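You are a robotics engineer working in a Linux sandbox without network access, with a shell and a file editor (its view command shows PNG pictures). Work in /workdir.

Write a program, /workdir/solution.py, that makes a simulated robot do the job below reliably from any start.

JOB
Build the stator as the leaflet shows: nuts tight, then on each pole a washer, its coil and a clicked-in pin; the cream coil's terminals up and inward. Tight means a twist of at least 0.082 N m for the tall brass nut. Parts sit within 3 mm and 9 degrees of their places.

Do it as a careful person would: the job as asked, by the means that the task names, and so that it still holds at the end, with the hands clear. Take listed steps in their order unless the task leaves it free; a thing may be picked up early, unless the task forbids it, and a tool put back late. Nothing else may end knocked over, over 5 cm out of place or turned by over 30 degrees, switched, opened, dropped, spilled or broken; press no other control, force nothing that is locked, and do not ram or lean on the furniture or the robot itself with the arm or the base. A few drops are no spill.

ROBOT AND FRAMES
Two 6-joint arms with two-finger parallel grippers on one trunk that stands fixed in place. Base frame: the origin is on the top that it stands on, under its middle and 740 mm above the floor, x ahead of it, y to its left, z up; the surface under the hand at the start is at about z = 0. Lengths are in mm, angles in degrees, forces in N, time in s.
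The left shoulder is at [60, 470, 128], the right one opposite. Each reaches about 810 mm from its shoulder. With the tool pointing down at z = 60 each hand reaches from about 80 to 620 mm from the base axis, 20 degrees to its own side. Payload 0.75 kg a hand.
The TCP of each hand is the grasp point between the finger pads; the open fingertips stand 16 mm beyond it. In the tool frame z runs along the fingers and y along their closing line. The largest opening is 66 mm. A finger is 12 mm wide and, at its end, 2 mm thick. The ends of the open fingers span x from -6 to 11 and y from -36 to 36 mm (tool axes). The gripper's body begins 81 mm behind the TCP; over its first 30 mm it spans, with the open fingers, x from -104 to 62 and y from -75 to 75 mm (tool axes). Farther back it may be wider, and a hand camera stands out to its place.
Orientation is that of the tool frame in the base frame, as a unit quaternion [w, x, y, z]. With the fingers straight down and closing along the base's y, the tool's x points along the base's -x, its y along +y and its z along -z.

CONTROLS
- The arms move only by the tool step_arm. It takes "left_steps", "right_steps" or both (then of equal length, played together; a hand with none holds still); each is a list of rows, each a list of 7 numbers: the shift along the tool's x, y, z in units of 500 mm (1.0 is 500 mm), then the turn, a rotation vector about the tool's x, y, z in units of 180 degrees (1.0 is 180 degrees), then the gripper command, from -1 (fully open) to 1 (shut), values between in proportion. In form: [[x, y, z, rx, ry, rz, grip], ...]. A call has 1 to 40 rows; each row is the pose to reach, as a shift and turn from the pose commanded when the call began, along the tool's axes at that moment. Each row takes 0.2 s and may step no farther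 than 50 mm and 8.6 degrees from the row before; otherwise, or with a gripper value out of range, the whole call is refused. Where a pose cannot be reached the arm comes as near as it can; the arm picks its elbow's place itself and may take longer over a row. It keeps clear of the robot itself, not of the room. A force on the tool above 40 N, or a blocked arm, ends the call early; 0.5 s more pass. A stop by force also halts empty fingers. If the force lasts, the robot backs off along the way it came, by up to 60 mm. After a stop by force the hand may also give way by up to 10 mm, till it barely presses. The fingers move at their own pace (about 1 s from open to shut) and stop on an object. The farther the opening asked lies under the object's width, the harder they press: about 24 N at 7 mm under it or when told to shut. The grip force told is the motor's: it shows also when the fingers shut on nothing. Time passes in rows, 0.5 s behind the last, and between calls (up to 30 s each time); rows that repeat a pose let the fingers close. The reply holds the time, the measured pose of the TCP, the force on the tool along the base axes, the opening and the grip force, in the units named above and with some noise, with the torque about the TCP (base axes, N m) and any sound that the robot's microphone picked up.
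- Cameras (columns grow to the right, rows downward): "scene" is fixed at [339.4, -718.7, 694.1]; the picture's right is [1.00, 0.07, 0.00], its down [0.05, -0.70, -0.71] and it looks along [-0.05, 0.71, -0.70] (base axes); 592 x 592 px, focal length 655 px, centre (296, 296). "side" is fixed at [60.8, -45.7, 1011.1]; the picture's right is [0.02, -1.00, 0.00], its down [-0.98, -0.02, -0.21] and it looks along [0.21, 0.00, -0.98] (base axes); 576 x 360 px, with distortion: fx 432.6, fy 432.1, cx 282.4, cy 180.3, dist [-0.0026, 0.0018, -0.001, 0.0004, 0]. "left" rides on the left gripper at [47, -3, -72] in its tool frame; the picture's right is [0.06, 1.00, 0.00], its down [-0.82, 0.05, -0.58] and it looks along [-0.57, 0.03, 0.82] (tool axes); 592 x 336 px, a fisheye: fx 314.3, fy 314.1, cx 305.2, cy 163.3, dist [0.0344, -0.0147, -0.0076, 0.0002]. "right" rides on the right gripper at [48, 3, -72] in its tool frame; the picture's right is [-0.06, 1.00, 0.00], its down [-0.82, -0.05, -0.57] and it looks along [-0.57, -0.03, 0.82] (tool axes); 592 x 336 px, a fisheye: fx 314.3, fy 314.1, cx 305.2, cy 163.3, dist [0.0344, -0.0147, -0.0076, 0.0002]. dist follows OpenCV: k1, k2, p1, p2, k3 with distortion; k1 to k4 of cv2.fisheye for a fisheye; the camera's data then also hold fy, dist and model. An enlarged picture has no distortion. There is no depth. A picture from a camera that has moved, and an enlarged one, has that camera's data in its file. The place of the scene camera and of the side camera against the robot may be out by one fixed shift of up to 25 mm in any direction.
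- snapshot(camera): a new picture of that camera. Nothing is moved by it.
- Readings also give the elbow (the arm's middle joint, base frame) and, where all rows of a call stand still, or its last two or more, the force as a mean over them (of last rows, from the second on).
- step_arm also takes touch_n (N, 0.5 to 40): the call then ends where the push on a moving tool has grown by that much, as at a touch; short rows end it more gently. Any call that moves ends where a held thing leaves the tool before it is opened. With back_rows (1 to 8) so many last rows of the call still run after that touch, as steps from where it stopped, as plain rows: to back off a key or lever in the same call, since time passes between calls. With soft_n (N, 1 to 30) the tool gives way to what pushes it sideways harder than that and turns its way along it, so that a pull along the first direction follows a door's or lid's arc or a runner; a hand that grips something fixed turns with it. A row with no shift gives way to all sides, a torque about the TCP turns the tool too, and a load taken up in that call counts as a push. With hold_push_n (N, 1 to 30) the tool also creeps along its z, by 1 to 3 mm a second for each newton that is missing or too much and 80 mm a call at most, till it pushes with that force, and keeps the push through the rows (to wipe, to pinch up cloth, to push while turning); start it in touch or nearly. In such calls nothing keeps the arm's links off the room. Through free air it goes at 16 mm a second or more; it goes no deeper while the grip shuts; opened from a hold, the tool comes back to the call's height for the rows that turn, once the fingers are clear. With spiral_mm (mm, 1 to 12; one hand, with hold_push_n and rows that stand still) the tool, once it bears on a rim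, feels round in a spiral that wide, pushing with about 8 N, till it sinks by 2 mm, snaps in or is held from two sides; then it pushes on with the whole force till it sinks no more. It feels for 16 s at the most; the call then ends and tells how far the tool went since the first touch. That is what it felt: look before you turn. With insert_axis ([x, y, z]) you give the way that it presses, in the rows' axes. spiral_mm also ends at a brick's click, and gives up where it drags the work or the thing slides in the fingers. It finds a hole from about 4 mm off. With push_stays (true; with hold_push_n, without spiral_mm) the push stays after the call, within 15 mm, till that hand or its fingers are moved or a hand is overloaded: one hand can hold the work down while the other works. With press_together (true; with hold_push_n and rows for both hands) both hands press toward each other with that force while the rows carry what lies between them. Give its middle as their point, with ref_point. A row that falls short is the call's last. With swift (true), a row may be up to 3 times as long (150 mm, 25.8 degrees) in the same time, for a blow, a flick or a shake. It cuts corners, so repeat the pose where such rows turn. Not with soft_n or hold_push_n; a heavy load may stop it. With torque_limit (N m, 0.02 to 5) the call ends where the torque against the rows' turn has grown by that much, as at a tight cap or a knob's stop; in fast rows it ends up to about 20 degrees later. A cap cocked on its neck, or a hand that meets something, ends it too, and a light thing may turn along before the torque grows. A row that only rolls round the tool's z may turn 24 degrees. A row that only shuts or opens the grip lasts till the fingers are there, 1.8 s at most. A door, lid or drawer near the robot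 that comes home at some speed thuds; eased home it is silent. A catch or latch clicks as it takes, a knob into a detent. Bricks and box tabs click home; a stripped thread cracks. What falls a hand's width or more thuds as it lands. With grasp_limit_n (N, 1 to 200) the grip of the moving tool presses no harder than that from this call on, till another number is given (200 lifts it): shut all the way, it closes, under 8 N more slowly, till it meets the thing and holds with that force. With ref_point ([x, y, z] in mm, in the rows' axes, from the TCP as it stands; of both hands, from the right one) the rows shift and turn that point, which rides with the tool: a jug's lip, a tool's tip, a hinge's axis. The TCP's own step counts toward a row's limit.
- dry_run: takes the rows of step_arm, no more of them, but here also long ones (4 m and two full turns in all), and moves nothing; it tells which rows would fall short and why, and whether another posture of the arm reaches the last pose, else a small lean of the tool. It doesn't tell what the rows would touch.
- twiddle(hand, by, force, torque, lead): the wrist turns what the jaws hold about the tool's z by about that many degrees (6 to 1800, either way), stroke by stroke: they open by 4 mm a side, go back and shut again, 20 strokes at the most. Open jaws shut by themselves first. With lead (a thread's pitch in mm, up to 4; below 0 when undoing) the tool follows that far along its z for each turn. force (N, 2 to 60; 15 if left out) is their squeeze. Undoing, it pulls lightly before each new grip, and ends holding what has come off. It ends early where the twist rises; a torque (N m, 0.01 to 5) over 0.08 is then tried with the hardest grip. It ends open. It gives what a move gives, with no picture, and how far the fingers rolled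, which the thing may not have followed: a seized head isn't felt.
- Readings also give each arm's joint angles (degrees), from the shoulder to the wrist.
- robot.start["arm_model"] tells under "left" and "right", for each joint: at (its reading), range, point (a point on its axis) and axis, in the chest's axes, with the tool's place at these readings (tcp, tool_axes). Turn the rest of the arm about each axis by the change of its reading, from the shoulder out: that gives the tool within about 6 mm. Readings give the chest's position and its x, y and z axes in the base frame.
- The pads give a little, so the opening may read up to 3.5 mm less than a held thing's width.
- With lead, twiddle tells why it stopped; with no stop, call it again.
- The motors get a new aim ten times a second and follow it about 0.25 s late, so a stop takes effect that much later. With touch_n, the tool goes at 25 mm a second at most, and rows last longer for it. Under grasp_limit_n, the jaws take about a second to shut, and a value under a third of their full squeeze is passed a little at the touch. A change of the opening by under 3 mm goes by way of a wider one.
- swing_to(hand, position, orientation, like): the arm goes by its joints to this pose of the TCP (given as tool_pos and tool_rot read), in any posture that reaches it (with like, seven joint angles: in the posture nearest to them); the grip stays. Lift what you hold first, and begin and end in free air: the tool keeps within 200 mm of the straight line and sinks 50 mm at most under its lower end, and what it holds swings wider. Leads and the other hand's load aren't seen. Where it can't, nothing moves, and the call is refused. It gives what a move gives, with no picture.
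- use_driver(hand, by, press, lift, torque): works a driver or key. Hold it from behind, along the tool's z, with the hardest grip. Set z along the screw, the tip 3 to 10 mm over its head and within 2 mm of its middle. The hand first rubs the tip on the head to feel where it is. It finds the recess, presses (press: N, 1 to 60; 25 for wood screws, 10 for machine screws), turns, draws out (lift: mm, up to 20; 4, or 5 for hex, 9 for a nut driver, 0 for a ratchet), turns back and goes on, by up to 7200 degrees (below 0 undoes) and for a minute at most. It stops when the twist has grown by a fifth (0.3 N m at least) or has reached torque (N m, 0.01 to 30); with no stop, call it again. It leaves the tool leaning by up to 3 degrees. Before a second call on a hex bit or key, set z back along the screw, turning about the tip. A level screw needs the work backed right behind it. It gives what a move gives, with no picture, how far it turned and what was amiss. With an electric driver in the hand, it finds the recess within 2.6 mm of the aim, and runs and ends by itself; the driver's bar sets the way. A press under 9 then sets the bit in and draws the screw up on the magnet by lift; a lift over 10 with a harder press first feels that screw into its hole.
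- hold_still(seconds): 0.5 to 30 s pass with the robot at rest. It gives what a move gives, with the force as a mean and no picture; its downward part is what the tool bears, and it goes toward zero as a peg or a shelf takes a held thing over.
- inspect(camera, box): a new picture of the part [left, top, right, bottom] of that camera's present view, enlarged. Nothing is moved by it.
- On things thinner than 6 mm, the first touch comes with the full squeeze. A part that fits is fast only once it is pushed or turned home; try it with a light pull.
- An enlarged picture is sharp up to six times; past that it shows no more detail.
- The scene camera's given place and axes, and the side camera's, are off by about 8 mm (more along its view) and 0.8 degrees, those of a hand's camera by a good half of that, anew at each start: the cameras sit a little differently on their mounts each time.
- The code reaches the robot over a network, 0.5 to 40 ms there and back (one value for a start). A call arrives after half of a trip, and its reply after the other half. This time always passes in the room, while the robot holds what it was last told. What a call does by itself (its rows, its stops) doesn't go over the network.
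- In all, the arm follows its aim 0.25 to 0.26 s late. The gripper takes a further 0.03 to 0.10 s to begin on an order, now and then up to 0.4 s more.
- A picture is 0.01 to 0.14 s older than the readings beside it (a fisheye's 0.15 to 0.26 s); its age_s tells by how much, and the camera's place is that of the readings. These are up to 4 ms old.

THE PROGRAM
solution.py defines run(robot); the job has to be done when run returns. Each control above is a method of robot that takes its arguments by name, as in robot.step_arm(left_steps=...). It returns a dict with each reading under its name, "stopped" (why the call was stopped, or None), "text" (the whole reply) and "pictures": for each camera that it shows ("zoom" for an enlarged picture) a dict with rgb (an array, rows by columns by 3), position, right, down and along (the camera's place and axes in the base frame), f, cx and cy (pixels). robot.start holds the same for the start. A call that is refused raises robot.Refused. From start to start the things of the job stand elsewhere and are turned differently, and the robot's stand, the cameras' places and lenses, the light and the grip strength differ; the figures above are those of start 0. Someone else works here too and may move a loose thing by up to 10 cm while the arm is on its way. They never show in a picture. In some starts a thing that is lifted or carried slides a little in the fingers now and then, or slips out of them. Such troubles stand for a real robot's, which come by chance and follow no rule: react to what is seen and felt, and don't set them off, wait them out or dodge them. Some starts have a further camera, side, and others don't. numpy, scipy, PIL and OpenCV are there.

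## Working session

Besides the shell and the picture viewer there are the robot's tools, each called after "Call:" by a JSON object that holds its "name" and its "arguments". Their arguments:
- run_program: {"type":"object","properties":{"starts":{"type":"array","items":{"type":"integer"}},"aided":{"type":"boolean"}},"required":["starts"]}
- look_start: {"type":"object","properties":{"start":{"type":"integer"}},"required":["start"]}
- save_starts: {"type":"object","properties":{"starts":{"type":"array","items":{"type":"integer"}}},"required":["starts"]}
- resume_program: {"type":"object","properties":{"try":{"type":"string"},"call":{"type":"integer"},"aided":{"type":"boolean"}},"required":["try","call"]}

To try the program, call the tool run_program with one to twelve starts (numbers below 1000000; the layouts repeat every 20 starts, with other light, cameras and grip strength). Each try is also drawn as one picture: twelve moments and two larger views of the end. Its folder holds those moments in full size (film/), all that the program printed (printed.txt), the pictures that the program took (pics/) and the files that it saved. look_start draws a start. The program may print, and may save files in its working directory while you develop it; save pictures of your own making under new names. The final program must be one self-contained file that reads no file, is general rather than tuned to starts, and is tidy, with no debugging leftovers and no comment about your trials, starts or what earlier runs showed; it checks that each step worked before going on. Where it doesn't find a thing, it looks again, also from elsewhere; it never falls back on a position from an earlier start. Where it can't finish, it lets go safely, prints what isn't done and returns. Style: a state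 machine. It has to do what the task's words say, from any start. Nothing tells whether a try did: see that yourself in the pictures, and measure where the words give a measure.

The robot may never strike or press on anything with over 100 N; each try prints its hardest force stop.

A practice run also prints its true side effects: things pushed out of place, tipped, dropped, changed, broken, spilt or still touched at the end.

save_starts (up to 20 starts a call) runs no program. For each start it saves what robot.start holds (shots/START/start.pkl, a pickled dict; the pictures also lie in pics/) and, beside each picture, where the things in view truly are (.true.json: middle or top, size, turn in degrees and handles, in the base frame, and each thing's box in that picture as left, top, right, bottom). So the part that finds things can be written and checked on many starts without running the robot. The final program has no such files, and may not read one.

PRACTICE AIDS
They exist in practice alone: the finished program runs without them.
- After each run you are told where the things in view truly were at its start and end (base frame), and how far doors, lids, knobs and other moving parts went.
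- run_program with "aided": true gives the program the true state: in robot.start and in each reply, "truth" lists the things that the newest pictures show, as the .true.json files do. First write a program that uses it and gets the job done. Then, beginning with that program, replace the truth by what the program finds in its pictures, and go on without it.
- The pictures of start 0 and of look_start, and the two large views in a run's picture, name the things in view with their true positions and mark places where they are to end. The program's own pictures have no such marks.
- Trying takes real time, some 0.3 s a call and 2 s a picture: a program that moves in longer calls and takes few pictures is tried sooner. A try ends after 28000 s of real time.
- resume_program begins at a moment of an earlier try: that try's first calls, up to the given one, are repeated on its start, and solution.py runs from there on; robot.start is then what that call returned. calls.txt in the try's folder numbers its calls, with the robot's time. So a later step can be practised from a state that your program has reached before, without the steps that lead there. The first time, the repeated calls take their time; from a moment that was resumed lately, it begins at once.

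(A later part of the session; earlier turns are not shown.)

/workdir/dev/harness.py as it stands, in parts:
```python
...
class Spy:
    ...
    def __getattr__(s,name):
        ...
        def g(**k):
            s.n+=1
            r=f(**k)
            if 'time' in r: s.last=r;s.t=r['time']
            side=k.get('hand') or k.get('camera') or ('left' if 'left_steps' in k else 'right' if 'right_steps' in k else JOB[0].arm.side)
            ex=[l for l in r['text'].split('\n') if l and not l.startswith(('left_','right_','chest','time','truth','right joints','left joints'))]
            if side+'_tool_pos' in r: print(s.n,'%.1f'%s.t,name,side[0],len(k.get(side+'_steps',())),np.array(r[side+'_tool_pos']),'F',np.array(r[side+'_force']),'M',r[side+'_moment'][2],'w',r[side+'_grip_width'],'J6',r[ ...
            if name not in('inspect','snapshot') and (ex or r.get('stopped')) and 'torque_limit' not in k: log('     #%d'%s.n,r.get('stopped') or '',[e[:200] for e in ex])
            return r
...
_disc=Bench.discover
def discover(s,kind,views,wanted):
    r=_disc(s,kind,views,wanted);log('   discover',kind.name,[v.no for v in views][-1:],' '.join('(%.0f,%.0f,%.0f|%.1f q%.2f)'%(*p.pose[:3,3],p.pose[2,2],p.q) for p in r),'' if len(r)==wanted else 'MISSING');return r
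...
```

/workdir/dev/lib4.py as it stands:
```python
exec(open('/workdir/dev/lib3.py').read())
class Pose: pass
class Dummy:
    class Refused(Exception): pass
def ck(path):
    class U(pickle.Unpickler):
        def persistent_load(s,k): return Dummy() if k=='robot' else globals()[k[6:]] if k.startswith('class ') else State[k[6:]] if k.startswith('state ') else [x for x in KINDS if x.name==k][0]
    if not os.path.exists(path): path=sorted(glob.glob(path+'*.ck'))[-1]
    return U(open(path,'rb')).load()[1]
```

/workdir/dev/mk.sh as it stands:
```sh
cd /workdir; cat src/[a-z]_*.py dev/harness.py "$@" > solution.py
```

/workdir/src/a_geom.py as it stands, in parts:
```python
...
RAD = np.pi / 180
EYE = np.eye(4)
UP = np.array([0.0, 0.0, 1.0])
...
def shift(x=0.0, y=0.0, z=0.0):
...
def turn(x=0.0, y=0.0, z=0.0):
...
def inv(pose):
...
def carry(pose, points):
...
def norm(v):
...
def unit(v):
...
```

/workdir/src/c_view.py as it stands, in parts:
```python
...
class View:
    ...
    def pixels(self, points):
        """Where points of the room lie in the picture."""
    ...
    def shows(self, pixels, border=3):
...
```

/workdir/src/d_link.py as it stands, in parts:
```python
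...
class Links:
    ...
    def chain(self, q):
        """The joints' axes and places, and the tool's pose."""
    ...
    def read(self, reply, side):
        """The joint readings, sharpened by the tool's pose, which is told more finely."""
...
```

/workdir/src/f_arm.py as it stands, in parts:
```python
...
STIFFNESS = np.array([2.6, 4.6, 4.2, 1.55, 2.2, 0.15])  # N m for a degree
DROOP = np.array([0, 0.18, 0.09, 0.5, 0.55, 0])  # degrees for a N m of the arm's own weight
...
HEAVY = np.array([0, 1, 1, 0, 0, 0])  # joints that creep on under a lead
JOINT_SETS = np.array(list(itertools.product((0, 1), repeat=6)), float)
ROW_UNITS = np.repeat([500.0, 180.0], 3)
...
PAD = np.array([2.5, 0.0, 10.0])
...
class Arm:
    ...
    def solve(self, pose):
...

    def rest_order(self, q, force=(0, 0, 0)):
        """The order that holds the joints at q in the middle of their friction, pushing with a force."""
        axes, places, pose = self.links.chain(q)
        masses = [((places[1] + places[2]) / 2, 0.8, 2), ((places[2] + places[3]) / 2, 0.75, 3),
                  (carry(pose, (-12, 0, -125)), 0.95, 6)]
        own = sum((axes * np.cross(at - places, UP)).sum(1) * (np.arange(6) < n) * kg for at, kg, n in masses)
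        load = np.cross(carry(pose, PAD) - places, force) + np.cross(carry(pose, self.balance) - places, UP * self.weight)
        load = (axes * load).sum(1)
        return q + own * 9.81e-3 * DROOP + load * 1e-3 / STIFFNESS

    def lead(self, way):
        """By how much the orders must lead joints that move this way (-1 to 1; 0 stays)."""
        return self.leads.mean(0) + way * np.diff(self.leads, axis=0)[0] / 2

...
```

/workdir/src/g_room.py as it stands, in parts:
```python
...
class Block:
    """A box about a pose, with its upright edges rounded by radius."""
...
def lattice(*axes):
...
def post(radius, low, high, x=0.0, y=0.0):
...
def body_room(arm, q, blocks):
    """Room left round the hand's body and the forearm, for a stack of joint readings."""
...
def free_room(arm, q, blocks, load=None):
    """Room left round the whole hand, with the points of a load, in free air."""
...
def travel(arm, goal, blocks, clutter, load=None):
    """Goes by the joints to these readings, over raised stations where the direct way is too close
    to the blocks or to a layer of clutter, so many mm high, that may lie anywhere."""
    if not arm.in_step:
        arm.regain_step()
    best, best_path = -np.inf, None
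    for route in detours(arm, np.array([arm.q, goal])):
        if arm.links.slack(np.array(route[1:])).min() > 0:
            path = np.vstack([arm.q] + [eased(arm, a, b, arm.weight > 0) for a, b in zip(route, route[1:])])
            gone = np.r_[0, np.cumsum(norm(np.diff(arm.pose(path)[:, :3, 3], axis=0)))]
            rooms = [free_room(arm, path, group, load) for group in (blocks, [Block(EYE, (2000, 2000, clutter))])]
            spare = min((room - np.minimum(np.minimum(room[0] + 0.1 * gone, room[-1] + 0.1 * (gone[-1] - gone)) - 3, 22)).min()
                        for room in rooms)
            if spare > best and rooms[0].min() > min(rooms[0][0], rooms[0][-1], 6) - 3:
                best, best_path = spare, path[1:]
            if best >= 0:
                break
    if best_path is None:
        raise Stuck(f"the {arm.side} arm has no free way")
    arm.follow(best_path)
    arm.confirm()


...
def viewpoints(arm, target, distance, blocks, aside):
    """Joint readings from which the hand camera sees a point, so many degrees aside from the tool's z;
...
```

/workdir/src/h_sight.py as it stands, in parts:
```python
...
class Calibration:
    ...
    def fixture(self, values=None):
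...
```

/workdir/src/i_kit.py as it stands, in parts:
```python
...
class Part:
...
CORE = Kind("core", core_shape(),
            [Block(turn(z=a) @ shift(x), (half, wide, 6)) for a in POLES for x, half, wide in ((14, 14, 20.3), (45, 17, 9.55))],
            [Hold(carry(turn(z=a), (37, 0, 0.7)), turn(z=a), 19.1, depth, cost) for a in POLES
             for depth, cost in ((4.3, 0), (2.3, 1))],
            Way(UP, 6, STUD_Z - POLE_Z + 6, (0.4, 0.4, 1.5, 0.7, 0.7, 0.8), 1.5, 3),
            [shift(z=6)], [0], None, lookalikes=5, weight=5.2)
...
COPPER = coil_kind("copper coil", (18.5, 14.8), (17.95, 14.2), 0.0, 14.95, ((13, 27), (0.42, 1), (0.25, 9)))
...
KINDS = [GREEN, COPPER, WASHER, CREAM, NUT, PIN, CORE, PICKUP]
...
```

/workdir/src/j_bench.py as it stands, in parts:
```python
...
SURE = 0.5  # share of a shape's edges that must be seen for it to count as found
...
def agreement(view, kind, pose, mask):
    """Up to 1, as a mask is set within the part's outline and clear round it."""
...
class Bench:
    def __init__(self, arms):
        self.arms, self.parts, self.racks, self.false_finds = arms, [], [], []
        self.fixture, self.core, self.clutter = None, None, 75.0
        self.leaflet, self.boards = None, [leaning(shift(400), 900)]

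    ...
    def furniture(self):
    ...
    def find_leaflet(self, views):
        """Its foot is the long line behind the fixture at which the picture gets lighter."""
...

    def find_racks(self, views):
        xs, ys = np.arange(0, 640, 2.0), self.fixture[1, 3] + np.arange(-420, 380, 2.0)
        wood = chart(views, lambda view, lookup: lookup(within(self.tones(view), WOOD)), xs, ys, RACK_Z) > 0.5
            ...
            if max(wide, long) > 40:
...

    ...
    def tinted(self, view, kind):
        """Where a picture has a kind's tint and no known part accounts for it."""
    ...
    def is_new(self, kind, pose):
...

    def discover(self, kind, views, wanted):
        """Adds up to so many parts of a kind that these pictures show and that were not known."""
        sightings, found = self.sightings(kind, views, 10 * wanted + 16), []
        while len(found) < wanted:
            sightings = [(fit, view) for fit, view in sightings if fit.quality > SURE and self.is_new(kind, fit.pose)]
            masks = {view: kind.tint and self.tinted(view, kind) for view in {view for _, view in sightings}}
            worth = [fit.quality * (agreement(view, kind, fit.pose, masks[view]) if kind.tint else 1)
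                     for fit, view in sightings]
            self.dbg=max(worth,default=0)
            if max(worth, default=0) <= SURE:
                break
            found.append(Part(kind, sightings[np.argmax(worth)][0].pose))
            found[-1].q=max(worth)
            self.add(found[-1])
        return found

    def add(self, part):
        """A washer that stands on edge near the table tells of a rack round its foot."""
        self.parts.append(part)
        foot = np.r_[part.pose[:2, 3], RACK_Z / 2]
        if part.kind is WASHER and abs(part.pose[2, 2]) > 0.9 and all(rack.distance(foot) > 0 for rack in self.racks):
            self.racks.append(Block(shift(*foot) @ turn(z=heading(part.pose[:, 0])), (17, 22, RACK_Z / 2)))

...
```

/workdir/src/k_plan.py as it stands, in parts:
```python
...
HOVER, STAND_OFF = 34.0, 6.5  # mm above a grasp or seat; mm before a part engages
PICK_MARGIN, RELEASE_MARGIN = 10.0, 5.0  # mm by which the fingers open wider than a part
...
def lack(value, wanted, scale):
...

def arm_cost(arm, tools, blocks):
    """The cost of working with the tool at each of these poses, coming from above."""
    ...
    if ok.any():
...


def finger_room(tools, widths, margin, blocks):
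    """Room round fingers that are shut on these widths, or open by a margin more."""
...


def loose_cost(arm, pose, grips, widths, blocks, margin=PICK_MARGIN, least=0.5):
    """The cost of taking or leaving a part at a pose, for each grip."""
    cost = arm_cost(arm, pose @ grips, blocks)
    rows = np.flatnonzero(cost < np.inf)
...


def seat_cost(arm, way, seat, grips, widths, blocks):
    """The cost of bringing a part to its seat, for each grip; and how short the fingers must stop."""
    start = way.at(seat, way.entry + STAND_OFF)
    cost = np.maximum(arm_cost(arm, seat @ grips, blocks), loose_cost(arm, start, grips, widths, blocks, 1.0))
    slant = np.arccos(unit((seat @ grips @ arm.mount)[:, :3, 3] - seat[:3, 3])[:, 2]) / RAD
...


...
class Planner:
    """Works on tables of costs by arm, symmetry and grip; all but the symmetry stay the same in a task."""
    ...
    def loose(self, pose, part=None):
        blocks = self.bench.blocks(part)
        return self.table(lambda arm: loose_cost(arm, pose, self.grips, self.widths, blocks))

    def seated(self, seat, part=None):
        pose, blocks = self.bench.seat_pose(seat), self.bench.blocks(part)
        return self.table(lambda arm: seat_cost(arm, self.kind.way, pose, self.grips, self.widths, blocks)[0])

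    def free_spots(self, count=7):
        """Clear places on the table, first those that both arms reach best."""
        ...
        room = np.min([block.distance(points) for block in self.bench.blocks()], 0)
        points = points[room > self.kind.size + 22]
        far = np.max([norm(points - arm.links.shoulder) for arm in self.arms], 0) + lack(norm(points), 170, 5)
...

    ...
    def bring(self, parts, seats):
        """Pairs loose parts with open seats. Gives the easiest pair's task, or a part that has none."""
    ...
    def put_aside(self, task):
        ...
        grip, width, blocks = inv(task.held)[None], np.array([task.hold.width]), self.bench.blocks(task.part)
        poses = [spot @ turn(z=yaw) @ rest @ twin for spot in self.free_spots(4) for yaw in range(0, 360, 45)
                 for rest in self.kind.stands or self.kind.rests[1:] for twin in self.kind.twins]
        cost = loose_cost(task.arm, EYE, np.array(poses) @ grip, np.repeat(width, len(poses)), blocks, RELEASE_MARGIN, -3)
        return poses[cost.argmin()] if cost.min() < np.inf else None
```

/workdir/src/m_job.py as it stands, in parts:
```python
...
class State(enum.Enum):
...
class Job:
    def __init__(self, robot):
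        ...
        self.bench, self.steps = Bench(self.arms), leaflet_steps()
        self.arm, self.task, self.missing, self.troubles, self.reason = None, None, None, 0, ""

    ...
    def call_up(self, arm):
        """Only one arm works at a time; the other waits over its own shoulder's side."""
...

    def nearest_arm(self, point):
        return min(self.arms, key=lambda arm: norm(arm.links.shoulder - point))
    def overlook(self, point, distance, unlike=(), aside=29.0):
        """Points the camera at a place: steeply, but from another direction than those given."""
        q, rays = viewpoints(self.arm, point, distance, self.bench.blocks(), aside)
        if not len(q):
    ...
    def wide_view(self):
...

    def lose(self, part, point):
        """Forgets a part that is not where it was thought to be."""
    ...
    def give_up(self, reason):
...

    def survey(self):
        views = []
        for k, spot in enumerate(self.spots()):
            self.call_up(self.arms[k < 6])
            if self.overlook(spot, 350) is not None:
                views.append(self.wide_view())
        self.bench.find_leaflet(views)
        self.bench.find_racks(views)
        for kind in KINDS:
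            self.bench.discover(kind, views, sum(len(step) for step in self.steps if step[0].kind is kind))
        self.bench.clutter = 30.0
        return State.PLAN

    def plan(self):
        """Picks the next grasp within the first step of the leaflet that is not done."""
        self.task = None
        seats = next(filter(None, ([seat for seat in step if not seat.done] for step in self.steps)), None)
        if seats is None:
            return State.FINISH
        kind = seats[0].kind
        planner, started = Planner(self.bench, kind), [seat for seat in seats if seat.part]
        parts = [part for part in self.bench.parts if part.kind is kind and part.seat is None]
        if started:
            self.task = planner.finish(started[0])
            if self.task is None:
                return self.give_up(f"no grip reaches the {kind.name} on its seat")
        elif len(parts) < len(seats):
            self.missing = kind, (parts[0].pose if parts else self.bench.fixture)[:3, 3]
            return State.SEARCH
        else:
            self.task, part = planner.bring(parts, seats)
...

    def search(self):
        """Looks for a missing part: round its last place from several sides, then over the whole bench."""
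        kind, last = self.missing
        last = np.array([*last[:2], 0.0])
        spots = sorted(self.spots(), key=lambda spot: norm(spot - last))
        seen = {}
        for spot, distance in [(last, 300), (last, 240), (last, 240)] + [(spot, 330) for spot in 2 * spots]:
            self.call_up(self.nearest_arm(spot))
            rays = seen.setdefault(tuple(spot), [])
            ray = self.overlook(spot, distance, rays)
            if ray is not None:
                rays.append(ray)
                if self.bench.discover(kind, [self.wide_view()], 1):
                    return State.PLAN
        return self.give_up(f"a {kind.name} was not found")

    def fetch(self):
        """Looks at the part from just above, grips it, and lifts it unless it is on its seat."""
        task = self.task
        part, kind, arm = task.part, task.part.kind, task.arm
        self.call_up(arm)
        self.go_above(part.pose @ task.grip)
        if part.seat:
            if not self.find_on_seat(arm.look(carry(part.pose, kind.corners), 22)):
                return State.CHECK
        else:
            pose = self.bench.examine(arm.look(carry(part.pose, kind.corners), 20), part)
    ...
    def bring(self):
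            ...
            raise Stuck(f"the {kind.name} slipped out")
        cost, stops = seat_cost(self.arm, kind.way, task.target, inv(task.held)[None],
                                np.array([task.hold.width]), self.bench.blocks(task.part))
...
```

View /tmp/m.png

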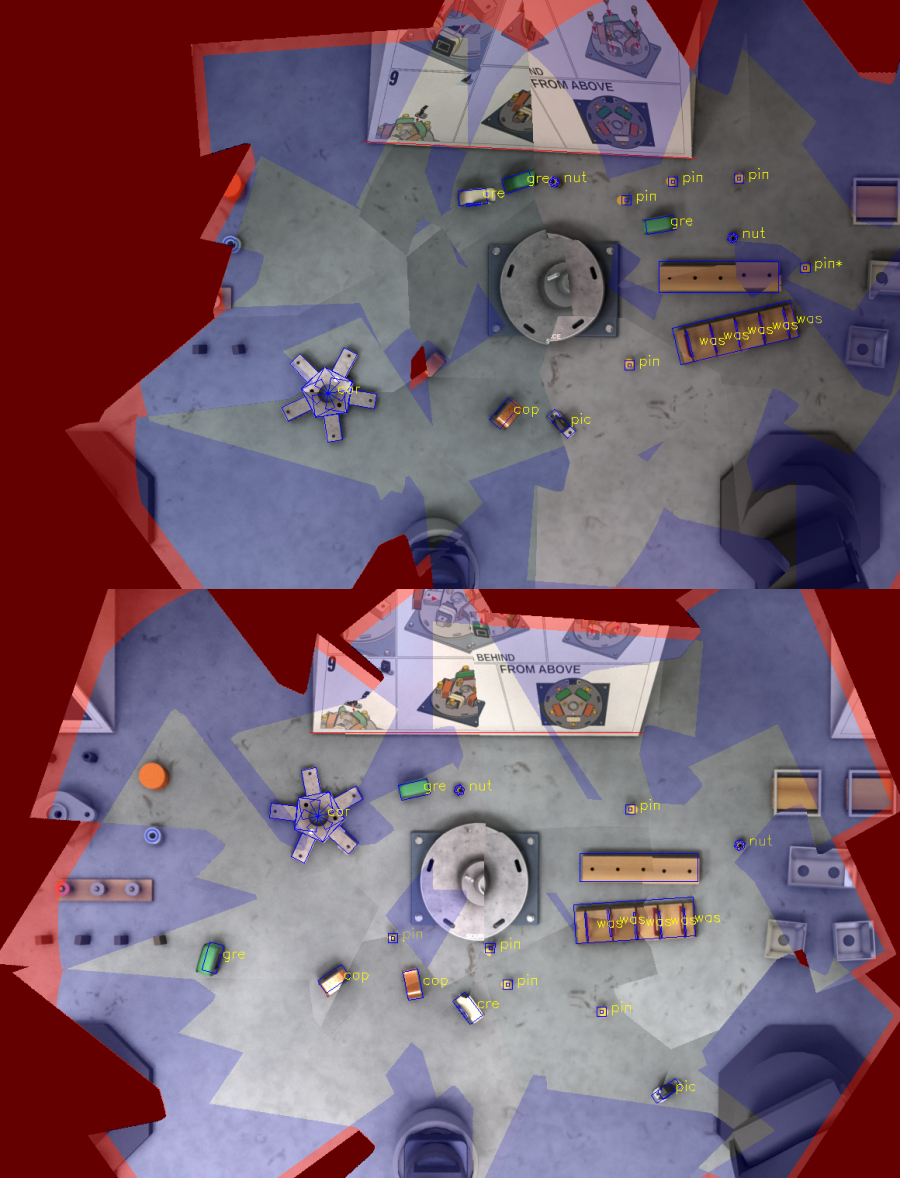

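```bash
cd /workdir; cat > dev/ed.py <<'E'
import sys
def rep(f,a,b,n=1):
    p='/workdir/src/'+f if '/' not in f else '/workdir/'+f;s=open(p).read()
    assert s.count(a)>=1,('not found',f,a[:80])
    assert n!=1 or s.count(a)==1,('many',f,a[:80])
    open(p,'w').write(s.replace(a,b))
def between(f,a,b,new):
    p='/workdir/src/'+f if '/' not in f else '/workdir/'+f;s=open(p).read()
    i=s.index(a);j=s.index(b,i+len(a)) if b else len(s)
    open(p,'w').write(s[:i]+new+s[j:])
E
cat > /tmp/e.py <<'E'
import sys;sys.path.insert(0,'/workdir/dev')
from ed import *
between('f_arm.py','    def rest_order(','    def lead(','''    def own_torques(self, q):
        """What the arm's own weight asks of each joint, in N m; the shoulder's is negative."""
        axes, places, pose = self.links.chain(q)
        masses = [(places[..., 1:3, :].mean(-2), 0.8, 2), (places[..., 2:4, :].mean(-2), 0.75, 3),
                  (pose[..., :3, :] @ (-12, 0, -125, 1), 0.95, 6)]
        return sum((axes * np.cross(at[..., None, :] - places, UP)).sum(-1) * (np.arange(6) < n) * kg * 9.81e-3
                   for at, kg, n in masses)

    def rest_order(self, q, force=(0, 0, 0)):
        """The order that holds the joints at q in the middle of their friction, pushing with a force."""
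        axes, places, pose = self.links.chain(q)
        loads = [(PAD, force), (self.balance, UP * self.weight)]
        torques = sum(axes * np.cross(carry(pose, at) - places, load) for at, load in loads).sum(1) * 1e-3
        return q + self.own_torques(q) * DROOP + torques / STIFFNESS

''')
rep('f_arm.py','JOINT_SETS = ','STRENGTH = 11.4  # N m that the shoulder can be trusted to lift\nJOINT_SETS = ')
between('k_plan.py','def arm_cost(','def finger_room','''def arm_cost(arm, tools, blocks, burden):
    """The cost of working with the tool at each of these poses, coming from above;
    burden: the N m that a load puts on the shoulder."""
    cost = np.full(len(tools), np.inf)
    lean = np.arccos(np.clip(-tools[:, 2, 2], -1, 1)) / RAD
    rows = np.flatnonzero((lean < 62) & (np.abs(tools[:, 2, 1]) < 0.42))
    q, spare = arm.solve(np.array([tools[rows], shift(z=HOVER) @ tools[rows]]))
    spare, slack, wrist = spare.min(0), arm.links.slack(q).min(0), q[..., 4].min(0)
    power = STRENGTH + arm.own_torques(q[0])[:, 1] - burden
    ok = (spare > 2) & (slack > 5) & (wrist > 14) & (power > 0) & (np.abs(q[0] - q[1]).max(-1) < 40)
    if ok.any():
        rows, room = rows[ok], body_room(arm, q[0, ok], blocks)
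        reach = norm(tools[rows, :3, 3] - arm.links.shoulder)
        cost[rows] = ((lean[rows] / 25) ** 2 + (reach / 650) ** 2 + lack(spare[ok], 18, 10) + lack(slack[ok], 25, 15)
                      + lack(wrist[ok], 30, 12) + lack(power[ok], 0.9, 0.4) + lack(room, 20, 8))
        cost[rows[room < 3]] = np.inf
    return cost


def leverage(arm, pose):
    """N m on the shoulder for each N that hangs at a pose."""
    return norm((pose[:3, 3] - arm.links.shoulder)[:2]) * 1e-3


''')
rep('k_plan.py','''margin=PICK_MARGIN, least=0.5):
    """The cost of taking or leaving a part at a pose, for each grip."""
    cost = arm_cost(arm, pose @ grips, blocks)''','''margin=PICK_MARGIN, least=0.5, weight=0.0):
    """The cost of taking or leaving a part at a pose, for each grip."""
    cost = arm_cost(arm, pose @ grips, blocks, weight * leverage(arm, pose))''')
rep('k_plan.py','def seat_cost(arm, way, seat, grips, widths, blocks):','def seat_cost(arm, kind, seat, grips, widths, blocks):')
rep('k_plan.py','''    start = way.at(seat, way.entry + STAND_OFF)
    cost = np.maximum(arm_cost(arm, seat @ grips, blocks), loose_cost(arm, start, grips, widths, blocks, 1.0))''','''    way = kind.way
    cost = np.maximum(arm_cost(arm, seat @ grips, blocks, kind.weight * leverage(arm, seat)),
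                      loose_cost(arm, way.at(seat, way.entry + STAND_OFF), grips, widths, blocks, 1.0))''')
rep('k_plan.py','loose_cost(arm, pose, self.grips, self.widths, blocks))','loose_cost(arm, pose, self.grips, self.widths, blocks, weight=self.kind.weight))')
rep('k_plan.py','seat_cost(arm, self.kind.way, pose,','seat_cost(arm, self.kind, pose,')
rep('m_job.py','seat_cost(self.arm, kind.way, task.target','seat_cost(self.arm, kind, task.target')
rep('k_plan.py','points = points[room > self.kind.size + 22]','points = points[room > min(self.kind.size + 22, 74)]')
between('k_plan.py','        poses = [spot @ turn(z=yaw) @ rest @ twin','        return poses[cost','''        poses = [spot @ turn(z=yaw) @ rest @ twin for spot in self.free_spots() for yaw in range(0, 360, 45)
                 for rest in self.kind.stands or self.kind.rests[1:] for twin in self.kind.twins]
        cost = np.concatenate([loose_cost(task.arm, pose, grip, width, blocks, RELEASE_MARGIN, -3, self.kind.weight)
                               for pose in poses])
''')
between('g_room.py','            rooms = [free_room','            if spare > best','''            rooms = [free_room(arm, path, group, load) for group in (blocks, [Block(EYE, (2000, 2000, clutter))])]
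            wanted = [np.minimum(room[0] + slope * gone, room[-1] + slope * (gone[-1] - gone)).clip(max=25) - 3
                      for room, slope in zip(rooms, (0.1, 0.5))]
            spare = np.subtract(rooms, wanted).min()
''')
# survey and search
between('m_job.py','    def survey(self):','    def plan(','''    def survey(self):
        """Covers the bench with pictures, fills their gaps, and finds the parts in them."""
        bench, views = self.bench, []
        for k, spot in enumerate(self.spots()):
            self.call_up(self.arms[k < 6])
            if self.overlook(spot, 350) is not None:
                views.append(self.wide_view())
        bench.find_leaflet(views)
        for _ in range(4):
            spot = bench.blind_spot(views)
            if spot is not None and self.overlook(spot, 300, any_arm=True) is not None:
                views.append(self.wide_view())
        bench.find_racks(views)
        for kind in KINDS:
            bench.discover(kind, views, self.shortage(kind))
        bench.clutter = 36.0
        return State.PLAN

''')
rep('m_job.py','''        kind = seats[0].kind
        planner, started''','''        kind = seats[0].kind
        for other in KINDS:
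            if self.shortage(other) and (other is kind or other not in self.put_off):
                self.missing = other, self.bench.hints.get(other, self.bench.fixture[:3, 3])
                return State.SEARCH
        planner, started''')
rep('m_job.py','''        elif len(parts) < len(seats):
            self.missing = kind, (parts[0].pose if parts else self.bench.fixture)[:3, 3]
            return State.SEARCH
''','')
between('m_job.py','    def search(self):','    def fetch(','''    def search(self):
        """Looks for a missing part: round its last place from several sides, then over the whole bench,
        and closely at anything that might be it. A part that is not found is sought again when it is needed."""
        (kind, last), bench = self.missing, self.bench
        last = last * [1, 1, 0]
        spots = sorted(self.spots(), key=lambda spot: norm(spot - last))
        queue = [(last, 300), (last, 240), (last, 240)] + [(spot, 330) for spot in 2 * spots]
        seen, hints = {}, [last]
        while queue:
            spot, distance = queue.pop(0)
            rays = seen.setdefault(tuple(spot), [])
            ray = self.overlook(spot, distance, rays, any_arm=True)
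            if ray is not None:
                rays.append(ray)
                if bench.discover(kind, [self.wide_view()], 1):
                    return State.PLAN
                hint = bench.hints.get(kind, last) * [1, 1, 0]
                if norm(hints - hint).min() > 30 and len(hints) < 8:
                    hints.append(hint)
                    queue.insert(0, (hint, 200))
        if kind in self.put_off:
            return self.give_up(f"a {kind.name} was not found")
        self.put_off.add(kind)
        return State.PLAN

''')
between('m_job.py','    def nearest_arm(','        q, rays = viewpoints(self.arm, point, distance','''    def overlook(self, point, distance, unlike=(), aside=29.0, any_arm=False):
        """Points the camera at a place: steeply, but from another direction than those given."""
        if any_arm:
            self.call_up(min(self.arms, key=lambda arm: norm(arm.links.shoulder - point) - 120 * (arm is self.arm)))
''')
rep('m_job.py','''    def lose(self, part, point):''','''    def shortage(self, kind):
        """How many parts of a kind are needed and not known."""
        return (sum(seat.kind is kind for step in self.steps for seat in step)
                - sum(part.kind is kind for part in self.bench.parts))

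    def lose(self, part, point):''')
rep('m_job.py','''        self.arm, self.task, self.missing, self.troubles, self.reason = None, None, None, 0, ""''','''        self.arm, self.task, self.troubles, self.reason = None, None, 0, ""
        self.missing, self.put_off = None, set()''')
rep('j_bench.py','self.racks, self.false_finds = arms, [], [], []','self.racks, self.false_finds, self.hints = arms, [], [], [], {}')
between('j_bench.py','    def discover(','    def add(','''    def discover(self, kind, views, wanted):
        """Adds up to so many parts of a kind that these pictures show and that were not known.
        The best sighting that is too doubtful is kept as a hint."""
        sightings, found = self.sightings(kind, views, 10 * wanted + 16), []
        self.hints.pop(kind, None)
        while len(found) < wanted:
            sightings = [(fit, view) for fit, view in sightings if fit.quality > 0.2 and self.is_new(kind, fit.pose)]
            if not sightings:
                break
            masks = {view: kind.tint and self.tinted(view, kind) for view in {view for _, view in sightings}}
            worth = [fit.quality * (agreement(view, kind, fit.pose, masks[view]) if kind.tint else 1)
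                     for fit, view in sightings]
            pose = sightings[np.argmax(worth)][0].pose
            if max(worth) <= SURE:
                self.hints[kind] = pose[:3, 3]
                break
            found.append(Part(kind, pose))
            found[-1].q=max(worth)
            self.add(found[-1])
        return found

''')
rep('j_bench.py','''    def find_racks(''','''    def blind_spot(self, views):
        """The middle of the largest stretch of open bench that none of these pictures shows well, or None."""
        cells = lattice(np.arange(40, 600, 8), self.fixture[1, 3] + np.arange(-350, 351, 8), [10])
        blocks = self.furniture() + [post(110, 0, 30, *arm.links.shoulder[:2]) for arm in self.arms]
        blind = np.min([block.distance(cells) for block in blocks], 0) > 0
        if self.leaflet is not None:
            blind &= carry(inv(self.leaflet), cells)[:, 0] < 20
        for view in views:
            blind &= ~view.shows(view.pixels(cells), 25) | (unit(view.pose[:3, 3] - cells)[:, 2] < 0.7)
        cells = cells[blind]
        return cells[(norm(cells - cells[:, None]) < 70).sum(1).argmax()] if len(cells) else None

    def find_racks(''')
rep('dev/harness.py',"'chest','time',","'chest','time','stops so far',")
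E
python3 /tmp/e.py; cat dev/w4.py; ls /tmp/bench*; cat > dev/x1.py <<'E'
exec(open('/workdir/dev/lib4.py').read())
job=ck('runs/024_start8/c0053_plan');B=job.bench
B.parts.append(Part(COPPER,shift(250,5,15)@turn(z=46)))
pl=Planner(B,CORE);t,p=pl.bring([p for p in B.parts if p.kind is CORE],job.steps[0]);print(pl.dbg,t.arm.side,t.spot,[s[:2,3] for s in pl.free_spots()])
p.pose=t.spot;p.set_downs=1
pl=Planner(B,CORE);t,p=pl.bring([p for p in B.parts if p.kind is CORE],job.steps[0]);print(pl.dbg,t.arm.side,t.spot)
E
python3 dev/x1.py
```

```text
exec(open('/workdir/dev/lib3.py').read())
def mkblock(d): b=Block.__new__(Block);b.__dict__.update(d);return b
def bench_of(s):
    b=pickle.load(open(f'/tmp/bench{s}.pkl','rb'));B=Bench(arms_of(s));B.fixture=b['F'];B.leaflet=b['leaflet'];B.boards=[mkblock(d) for d in b['boards']];B.racks=[mkblock(d) for d in b['racks']]
    for n,p in b['parts']: B.parts.append(Part([k for k in KINDS if k.name==n][0],p))
    return B
def lean(T): return np.arccos(np.clip(-T[2,2],-1,1))/RAD
for s in map(int,sys.argv[1:]):
    B=bench_of(s);o=[];t0=time.time()
    for step in leaflet_steps():
        K=step[0].kind;o.append('| '+K.name[:3])
        for n in range(20):
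            seats=[x for x in step if not x.done];parts=[p for p in B.parts if p.kind is K and not p.seat]
            if not seats or not parts: break
            P=Planner(B,K);t,part=P.bring(parts,seats)
            if t is None: o.append('NONE(%d,%d)'%tuple(part.pose[:2,3]));B.parts.remove(part);continue
            c=P.dbg[parts.index(part),seats.index(t.seat)];txt='%s%.0f'%(t.arm.side[0].upper(),lean(part.pose@t.grip))
            if t.spot is not None: part.pose=t.spot;part.set_downs+=1;o.append(txt+'>stage(%d,%d)%.0f'%(*t.spot[:2,3],c));continue
            S=B.seat_pose(t.seat);stop=seat_cost(t.arm,K.way,S,t.grip[None],np.array([t.hold.width]),B.blocks(part))[1][0]
            txt+=':%.0f'%c+('s%.0f'%stop if stop else '');part.seat=t.seat;t.seat.part=part;t.seat.done=True
            if stop>1.6 or K is NUT:
                part.pose=K.way.at(S,max(stop,5));f=P.finish(t.seat);txt+='+'+('NONE' if f is None else '%s%.0f:%.0f'%(f.arm.side[0],lean(part.pose@f.grip),P.dbg))
            part.pose=S;o.append(txt)
            if K is CORE: B.core=part
    print(s,'%.0fs'%(time.time()-t0),' '.join(o),flush=True)
/tmp/bench0.pkl
/tmp/bench1.pkl
/tmp/bench2.pkl
/tmp/bench3.pkl
/tmp/bench4.pkl
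/tmp/bench5.pkl
/tmp/bench6.pkl
/tmp/bench7.pkl
/tmp/bench9.pkl
[[5.02]] left [[ -0.17  -0.98   0.   150.  ]
 [  0.98  -0.17   0.     7.34]
 [  0.     0.     1.     6.  ]
 [  0.     0.     0.     1.  ]] [array([150.  ,   7.34]), array([350.  ,   7.34]), array([410.  ,  47.34]), array([350.  ,  87.34]), array([410.  , 127.34]), array([ 110.  , -232.66]), array([ 170.  , -272.66])]
[[1.08]] right None
```

```bash
cd /workdir; sed -i 's/seat_cost(t.arm,K.way,/seat_cost(t.arm,K,/' dev/w4.py; echo > dev/opt.py; sh dev/mk.sh
```

```text
(no output)
```

Call:
{"name": "run_program", "arguments": {"starts": [0,8,2,5], "aided": true}}

```text
start 0: the program ran to its end; ended at 1841 s after 1036 calls; force stops 0; side effects: none; picture: runs/026_start0/film.png
truly, at the start (base frame, mm): five-pole core middle [424.0, 154.0, 6.0], turned -114.0 degrees; red pole washer middle [288.0, -194.0, 19.0], turned -86.0 degrees; cream source coil middle [180.0, -41.0, 18.0], turned -53.0 degrees; red pole washer middle [290.0, -226.0, 19.0], turned -86.0 degrees; copper lighting coil middle [218.0, 130.0, 15.0], turned 35.0 degrees; red pole washer middle [292.0, -258.0, 19.0], turned -86.0 degrees; green charging coil middle [245.0, 286.0, 15.0], turned 74.0 degrees; red pole washer middle [295.0, -290.0, 19.0], turned -86.0 degrees; green charging coil middle [463.0, 28.0, 15.0], turned 13.0 degrees; red pole washer middle [297.0, -322.0, 19.0], turned -86.0 degrees; copper lighting coil middle [211.0, 29.0, 15.0], turned -79.0 degrees; black pickup middle [78.0, -301.0, 14.0], turned 126.0 degrees; tall brass nut middle [462.0, -31.0, 6.0], turned 74.0 degrees; tall brass nut middle [395.0, -393.0, 6.0], turned 136.0 degrees; yellow locking pin middle [259.0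, -71.0, 11.0], turned -61.0 degrees; yellow locking pin middle [272.0, 55.0, 11.0], turned 102.0 degrees
truly, at the end (base frame, mm): five-pole core middle [344.0, -51.0, 48.0], turned -90.0 degrees; red pole washer middle [371.0, -68.0, 47.0], turned -36.0 degrees; cream source coil middle [310.0, -50.0, 51.0], turned 180.0 degrees; red pole washer middle [338.0, -78.0, 47.0], turned -108.0 degrees; copper lighting coil middle [336.0, -13.0, 47.0], turned 107.0 degrees; red pole washer middle [339.0, -23.0, 47.0], turned -73.0 degrees; green charging coil middle [380.0, -28.0, 47.0], turned -144.0 degrees; red pole washer middle [319.0, -51.0, 47.0], turned 180.0 degrees; green charging coil middle [379.0, -74.0, 47.0], turned 144.0 degrees; red pole washer middle [371.0, -34.0, 47.0], turned -144.0 degrees; copper lighting coil middle [336.0, -87.0, 47.0], turned 72.0 degrees; black pickup middle [410.0, -50.0, 40.0], turned 91.0 degrees; tall brass nut middle [355.0, -71.0, 60.0], turned -97.0 degrees; tall brass nut middle [355.0, -30.0, 60.0], turned 52.0 degrees; yellow locking pin middle [393.0, -83.0, 54.0], turned 69.0 degrees; yellow locking pin middle [331.0, 2.0, 54.0], turned 170.0 degrees

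The stator is built.

start 8: the program ran to its end; ended at 1522 s after 921 calls; force stops 0; side effects: none; picture: runs/026_start8/film.png
truly, at the start (base frame, mm): five-pole core middle [215.0, 137.0, 6.0], turned 62.0 degrees; red pole washer middle [277.0, -325.0, 19.0], turned -77.0 degrees; cream source coil middle [464.0, -47.0, 18.0], turned 5.0 degrees; red pole washer middle [284.0, -357.0, 19.0], turned -77.0 degrees; copper lighting coil middle [186.0, -89.0, 15.0], turned -130.0 degrees; red pole washer middle [291.0, -388.0, 19.0], turned -77.0 degrees; green charging coil middle [486.0, -105.0, 15.0], turned 18.0 degrees; red pole washer middle [299.0, -419.0, 19.0], turned -77.0 degrees; green charging coil middle [431.0, -288.0, 15.0], turned -170.0 degrees; red pole washer middle [306.0, -450.0, 19.0], turned -77.0 degrees; copper lighting coil middle [250.0, 7.0, 15.0], turned 46.0 degrees; black pickup middle [173.0, -162.0, 14.0], turned 42.0 degrees; tall brass nut middle [415.0, -382.0, 6.0], turned -158.0 degrees; tall brass nut middle [486.0, -152.0, 6.0], turned -71.0 degrees; yellow locking pin middle [490.0, -388.0, 11.0], turned 49.0 degrees; yellow locking pin middle [250.0, -249.0, 11.0], turned -7.0 degrees
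truly, at the end (base frame, mm): five-pole core middle [345.0, -150.0, 48.0], turned -91.0 degrees; red pole washer middle [371.0, -132.0, 47.0], turned -145.0 degrees; cream source coil middle [311.0, -150.0, 51.0], turned 179.0 degrees; red pole washer middle [371.0, -168.0, 47.0], turned -37.0 degrees; copper lighting coil middle [336.0, -188.0, 47.0], turned -109.0 degrees; red pole washer middle [340.0, -177.0, 47.0], turned -109.0 degrees; green charging coil middle [379.0, -174.0, 47.0], turned 143.0 degrees; red pole washer middle [339.0, -123.0, 47.0], turned 107.0 degrees; green charging coil middle [380.0, -127.0, 47.0], turned -145.0 degrees; red pole washer middle [320.0, -149.0, 47.0], turned 179.0 degrees; copper lighting coil middle [336.0, -113.0, 47.0], turned -73.0 degrees; black pickup middle [410.0, -150.0, 40.0], turned 90.0 degrees; tall brass nut middle [355.0, -130.0, 60.0], turned -24.0 degrees; tall brass nut middle [355.0, -170.0, 60.0], turned 7.0 degrees; yellow locking pin middle [330.0, -202.0, 54.0], turned 45.0 degrees; yellow locking pin middle [394.0, -118.0, 55.0], turned -145.0 degrees

The stator is built.

start 2: the program ran to its end; ended at 1238 s after 910 calls; force stops 0; side effects: none; picture: runs/026_start2/film.png
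truly, at the start (base frame, mm): five-pole core middle [379.0, 125.0, 6.0], turned -96.0 degrees; red pole washer middle [230.0, -245.0, 19.0], turned -104.0 degrees; cream source coil middle [400.0, -99.0, 18.0], turned -7.0 degrees; red pole washer middle [222.0, -276.0, 19.0], turned -104.0 degrees; copper lighting coil middle [382.0, 273.0, 15.0], turned 167.0 degrees; red pole washer middle [215.0, -307.0, 19.0], turned -104.0 degrees; green charging coil middle [226.0, 83.0, 15.0], turned -13.0 degrees; red pole washer middle [207.0, -338.0, 19.0], turned -104.0 degrees; green charging coil middle [186.0, 18.0, 15.0], turned 91.0 degrees; red pole washer middle [199.0, -370.0, 19.0], turned -104.0 degrees; copper lighting coil middle [266.0, 150.0, 15.0], turned -91.0 degrees; black pickup middle [160.0, -174.0, 14.0], turned -72.0 degrees; tall brass nut middle [435.0, -214.0, 6.0], turned 124.0 degrees; tall brass nut middle [317.0, -414.0, 6.0], turned -93.0 degrees; yellow locking pin middle [94.0, -236.0, 11.0], turned -107.0 degrees; yellow locking pin middle [193.0, -88.0, 11.0], turned -163.0 degrees
truly, at the end (base frame, mm): five-pole core middle [294.0, -50.0, 48.0], turned -90.0 degrees; red pole washer middle [230.0, -246.0, 19.0], turned -104.0 degrees; cream source coil middle [400.0, -99.0, 18.0], turned -7.0 degrees; red pole washer middle [222.0, -277.0, 19.0], turned -104.0 degrees; copper lighting coil middle [382.0, 273.0, 15.0], turned 167.0 degrees; red pole washer middle [215.0, -308.0, 19.0], turned -104.0 degrees; green charging coil middle [226.0, 83.0, 15.0], turned -13.0 degrees; red pole washer middle [269.0, -50.0, 47.0], turned 0.0 degrees; green charging coil middle [186.0, 18.0, 15.0], turned 91.0 degrees; red pole washer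 middle [195.0, -369.0, 19.0], turned -104.0 degrees; copper lighting coil middle [266.0, 150.0, 15.0], turned -91.0 degrees; black pickup middle [160.0, -174.0, 14.0], turned -72.0 degrees; tall brass nut middle [305.0, -71.0, 60.0], turned 138.0 degrees; tall brass nut middle [305.0, -30.0, 60.0], turned 84.0 degrees; yellow locking pin middle [94.0, -236.0, 11.0], turned -107.0 degrees; yellow locking pin middle [193.0, -88.0, 11.0], turned -163.0 degrees
on.py", line 967, in travel
    arm.follow(best_path)
    ~~~~~~~~~~^^^^^^^^^^^
  File "solution.py", line 763, in follow
    return self.play(orders, **options)
           ~~~~~~~~~^^^^^^^^^^^^^^^^^^^
  File "solution.py", line 735, in play
    self.note(self.robot.step_arm(**{self.side + "_steps": rows}, **options))
              ~~~~~~~~~~~~~~~~~~~^^^^^^^^^^^^^^^^^^^^^^^^^^^^^^^^^^^^^^^^^^^
  File "solution.py", line 2195, in g
    r=f(**k)
           ~~~~~~~~~~~~^^
Refused: row 1 steps farther than a row can; nothing moved

ved; search washer; #903 row 1 steps farther than a row can; nothing moved; search washer; #904 row 1 steps farther than a row can; nothing moved; search washer; #905 row 1 steps farther than a row can; nothing moved; search washer; #906 row 1 steps farther than a row can; nothing moved; search washer; #907 row 1 steps farther than a row can; nothing moved; search washer; #908 row 1 steps farther than a row can; nothing moved; search washer; #909 row 1 steps farther than a row can; nothing moved
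Not done: washer, washer, washer, washer, cream coil, copper coil, copper coil, green coil, green coil, pin, pin, pin, pin, pin, pickup (row 1 steps farther than a row can; nothing moved).

start 5: the program ran to its end; ended at 1569 s after 921 calls; force stops 0; side effects: none; picture: runs/026_start5/film.png
truly, at the start (base frame, mm): five-pole core middle [424.0, 246.0, 6.0], turned -9.0 degrees; red pole washer middle [242.0, 9.0, 19.0], turned -87.0 degrees; cream source coil middle [221.0, 183.0, 18.0], turned -100.0 degrees; red pole washer middle [243.0, -23.0, 19.0], turned -87.0 degrees; copper lighting coil middle [156.0, 201.0, 15.0], turned -44.0 degrees; red pole washer middle [245.0, -55.0, 19.0], turned -87.0 degrees; green charging coil middle [160.0, -6.0, 15.0], turned -16.0 degrees; red pole washer middle [246.0, -87.0, 19.0], turned -87.0 degrees; green charging coil middle [60.0, 270.0, 15.0], turned 41.0 degrees; red pole washer middle [248.0, -119.0, 19.0], turned -87.0 degrees; copper lighting coil middle [289.0, 175.0, 15.0], turned 132.0 degrees; black pickup middle [165.0, -81.0, 14.0], turned 124.0 degrees; tall brass nut middle [499.0, 80.0, 6.0], turned -165.0 degrees; tall brass nut middle [400.0, -290.0, 6.0], turned 42.0 degrees; yellow locking pin middle [449.0, -205.0, 11.0], turned 17.0 degrees; yellow locking pin middle [444.0, -126.0, 11.0], turned -67.0 degrees
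truly, at the end (base frame, mm): five-pole core middle [344.0, 50.0, 48.0], turned -91.0 degrees; red pole washer middle [319.0, 49.0, 47.0], turned -1.0 degrees; cream source coil middle [310.0, 49.0, 51.0], turned 179.0 degrees; red pole washer middle [371.0, 67.0, 47.0], turned -145.0 degrees; copper lighting coil middle [336.0, 13.0, 47.0], turned 71.0 degrees; red pole washer middle [340.0, 77.0, 47.0], turned -73.0 degrees; green charging coil middle [380.0, 73.0, 47.0], turned -145.0 degrees; red pole washer middle [371.0, 32.0, 47.0], turned -37.0 degrees; green charging coil middle [379.0, 26.0, 47.0], turned -37.0 degrees; red pole washer middle [338.0, 23.0, 47.0], turned -109.0 degrees; copper lighting coil middle [336.0, 87.0, 47.0], turned 107.0 degrees; black pickup middle [165.0, -81.0, 14.0], turned 124.0 degrees; tall brass nut middle [355.0, 70.0, 60.0], turned 97.0 degrees; tall brass nut middle [355.0, 29.0, 60.0], turned -103.0 degrees; yellow locking pin middle [330.0, -3.0, 54.0], turned -48.0 degrees; yellow locking pin middle [126.0, 328.0, 6.0], turned -33.0 degrees

Not done: pin, pin, pickup (the pin cannot be put anywhere).
```

```bash
cd /workdir; grep -n "TROUBLE\|SEARCH\|discover\|#.*stopped\|heard" runs/026_start2/log.txt | cut -c1-230 | head -50
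```

```text
13:   discover green coil [53] (233,88,15|1.0 q0.79) (194,23,15|1.0 q0.78) 
14:   discover copper coil [53] (273,155,15|1.0 q0.78) (388,281,15|1.0 q0.75) 
15:   discover washer [53] (208,-366,19|1.0 q0.99) (241,-240,19|1.0 q0.94) (218,-335,19|1.0 q0.84) (226,-303,18|1.0 q0.72) (234,-272,19|1.0 q0.65) 
16:   discover cream coil [53] (410,-93,15|1.0 q0.73) 
17:   discover nut [53] (446,-208,6|1.0 q0.95) (328,-409,6|1.0 q0.80) 
18:   discover pin [53] (202,-84,11|1.0 q0.76) (376,-232,11|1.0 q0.75) (260,-195,11|-1.0 q0.72) (104,-232,11|1.0 q0.72) (332,44,6|-0.0 q0.55) 
19:   discover core [53] (390,132,7|1.0 q0.83) 
20:   discover pickup [53] (170,-170,-0|1.0 q0.68) 
449:#864 t1226 cpu119 SEARCH 
451:   discover washer [866]  MISSING
453:   discover washer [868]  MISSING
455:   discover washer [870]  MISSING
457:   discover washer [872]  MISSING
459:   discover washer [874]  MISSING
461:   discover washer [876]  MISSING
463:   discover washer [878]  MISSING
465:   discover washer [880]  MISSING
467:   discover washer [882]  MISSING
469:   discover washer [884]  MISSING
470:   TROUBLE Refused('row 1 steps farther than a row can; nothing moved')
473:#885 t1236 cpu120 SEARCH 
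474:   TROUBLE Refused('row 1 steps farther than a row can; nothing moved')
477:#886 t1236 cpu120 SEARCH 
478:   TROUBLE Refused('row 1 steps farther than a row can; nothing moved')
481:#887 t1236 cpu120 SEARCH 
482:   TROUBLE Refused('row 1 steps farther than a row can; nothing moved')
485:#888 t1236 cpu120 SEARCH 
486:   TROUBLE Refused('row 1 steps farther than a row can; nothing moved')
489:#889 t1236 cpu120 SEARCH 
490:   TROUBLE Refused('row 1 steps farther than a row can; nothing moved')
493:#890 t1236 cpu120 SEARCH 
494:   TROUBLE Refused('row 1 steps farther than a row can; nothing moved')
497:#891 t1236 cpu121 SEARCH 
498:   TROUBLE Refused('row 1 steps farther than a row can; nothing moved')
501:#892 t1236 cpu121 SEARCH 
502:   TROUBLE Refused('row 1 steps farther than a row can; nothing moved')
505:#893 t1236 cpu121 SEARCH 
506:   TROUBLE Refused('row 1 steps farther than a row can; nothing moved')
509:#894 t1236 cpu121 SEARCH 
510:   TROUBLE Refused('row 1 steps farther than a row can; nothing moved')
513:#895 t1236 cpu121 SEARCH 
514:   TROUBLE Refused('row 1 steps farther than a row can; nothing moved')
517:#896 t1236 cpu121 SEARCH 
518:   TROUBLE Refused('row 1 steps farther than a row can; nothing moved')
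521:#897 t1236 cpu121 SEARCH 
522:   TROUBLE Refused('row 1 steps farther than a row can; nothing moved')
525:#898 t1236 cpu121 SEARCH 
526:   TROUBLE Refused('row 1 steps farther than a row can; nothing moved')
529:#899 t1236 cpu121 SEARCH 
530:   TROUBLE Refused('row 1 steps farther than a row can; nothing moved')
```

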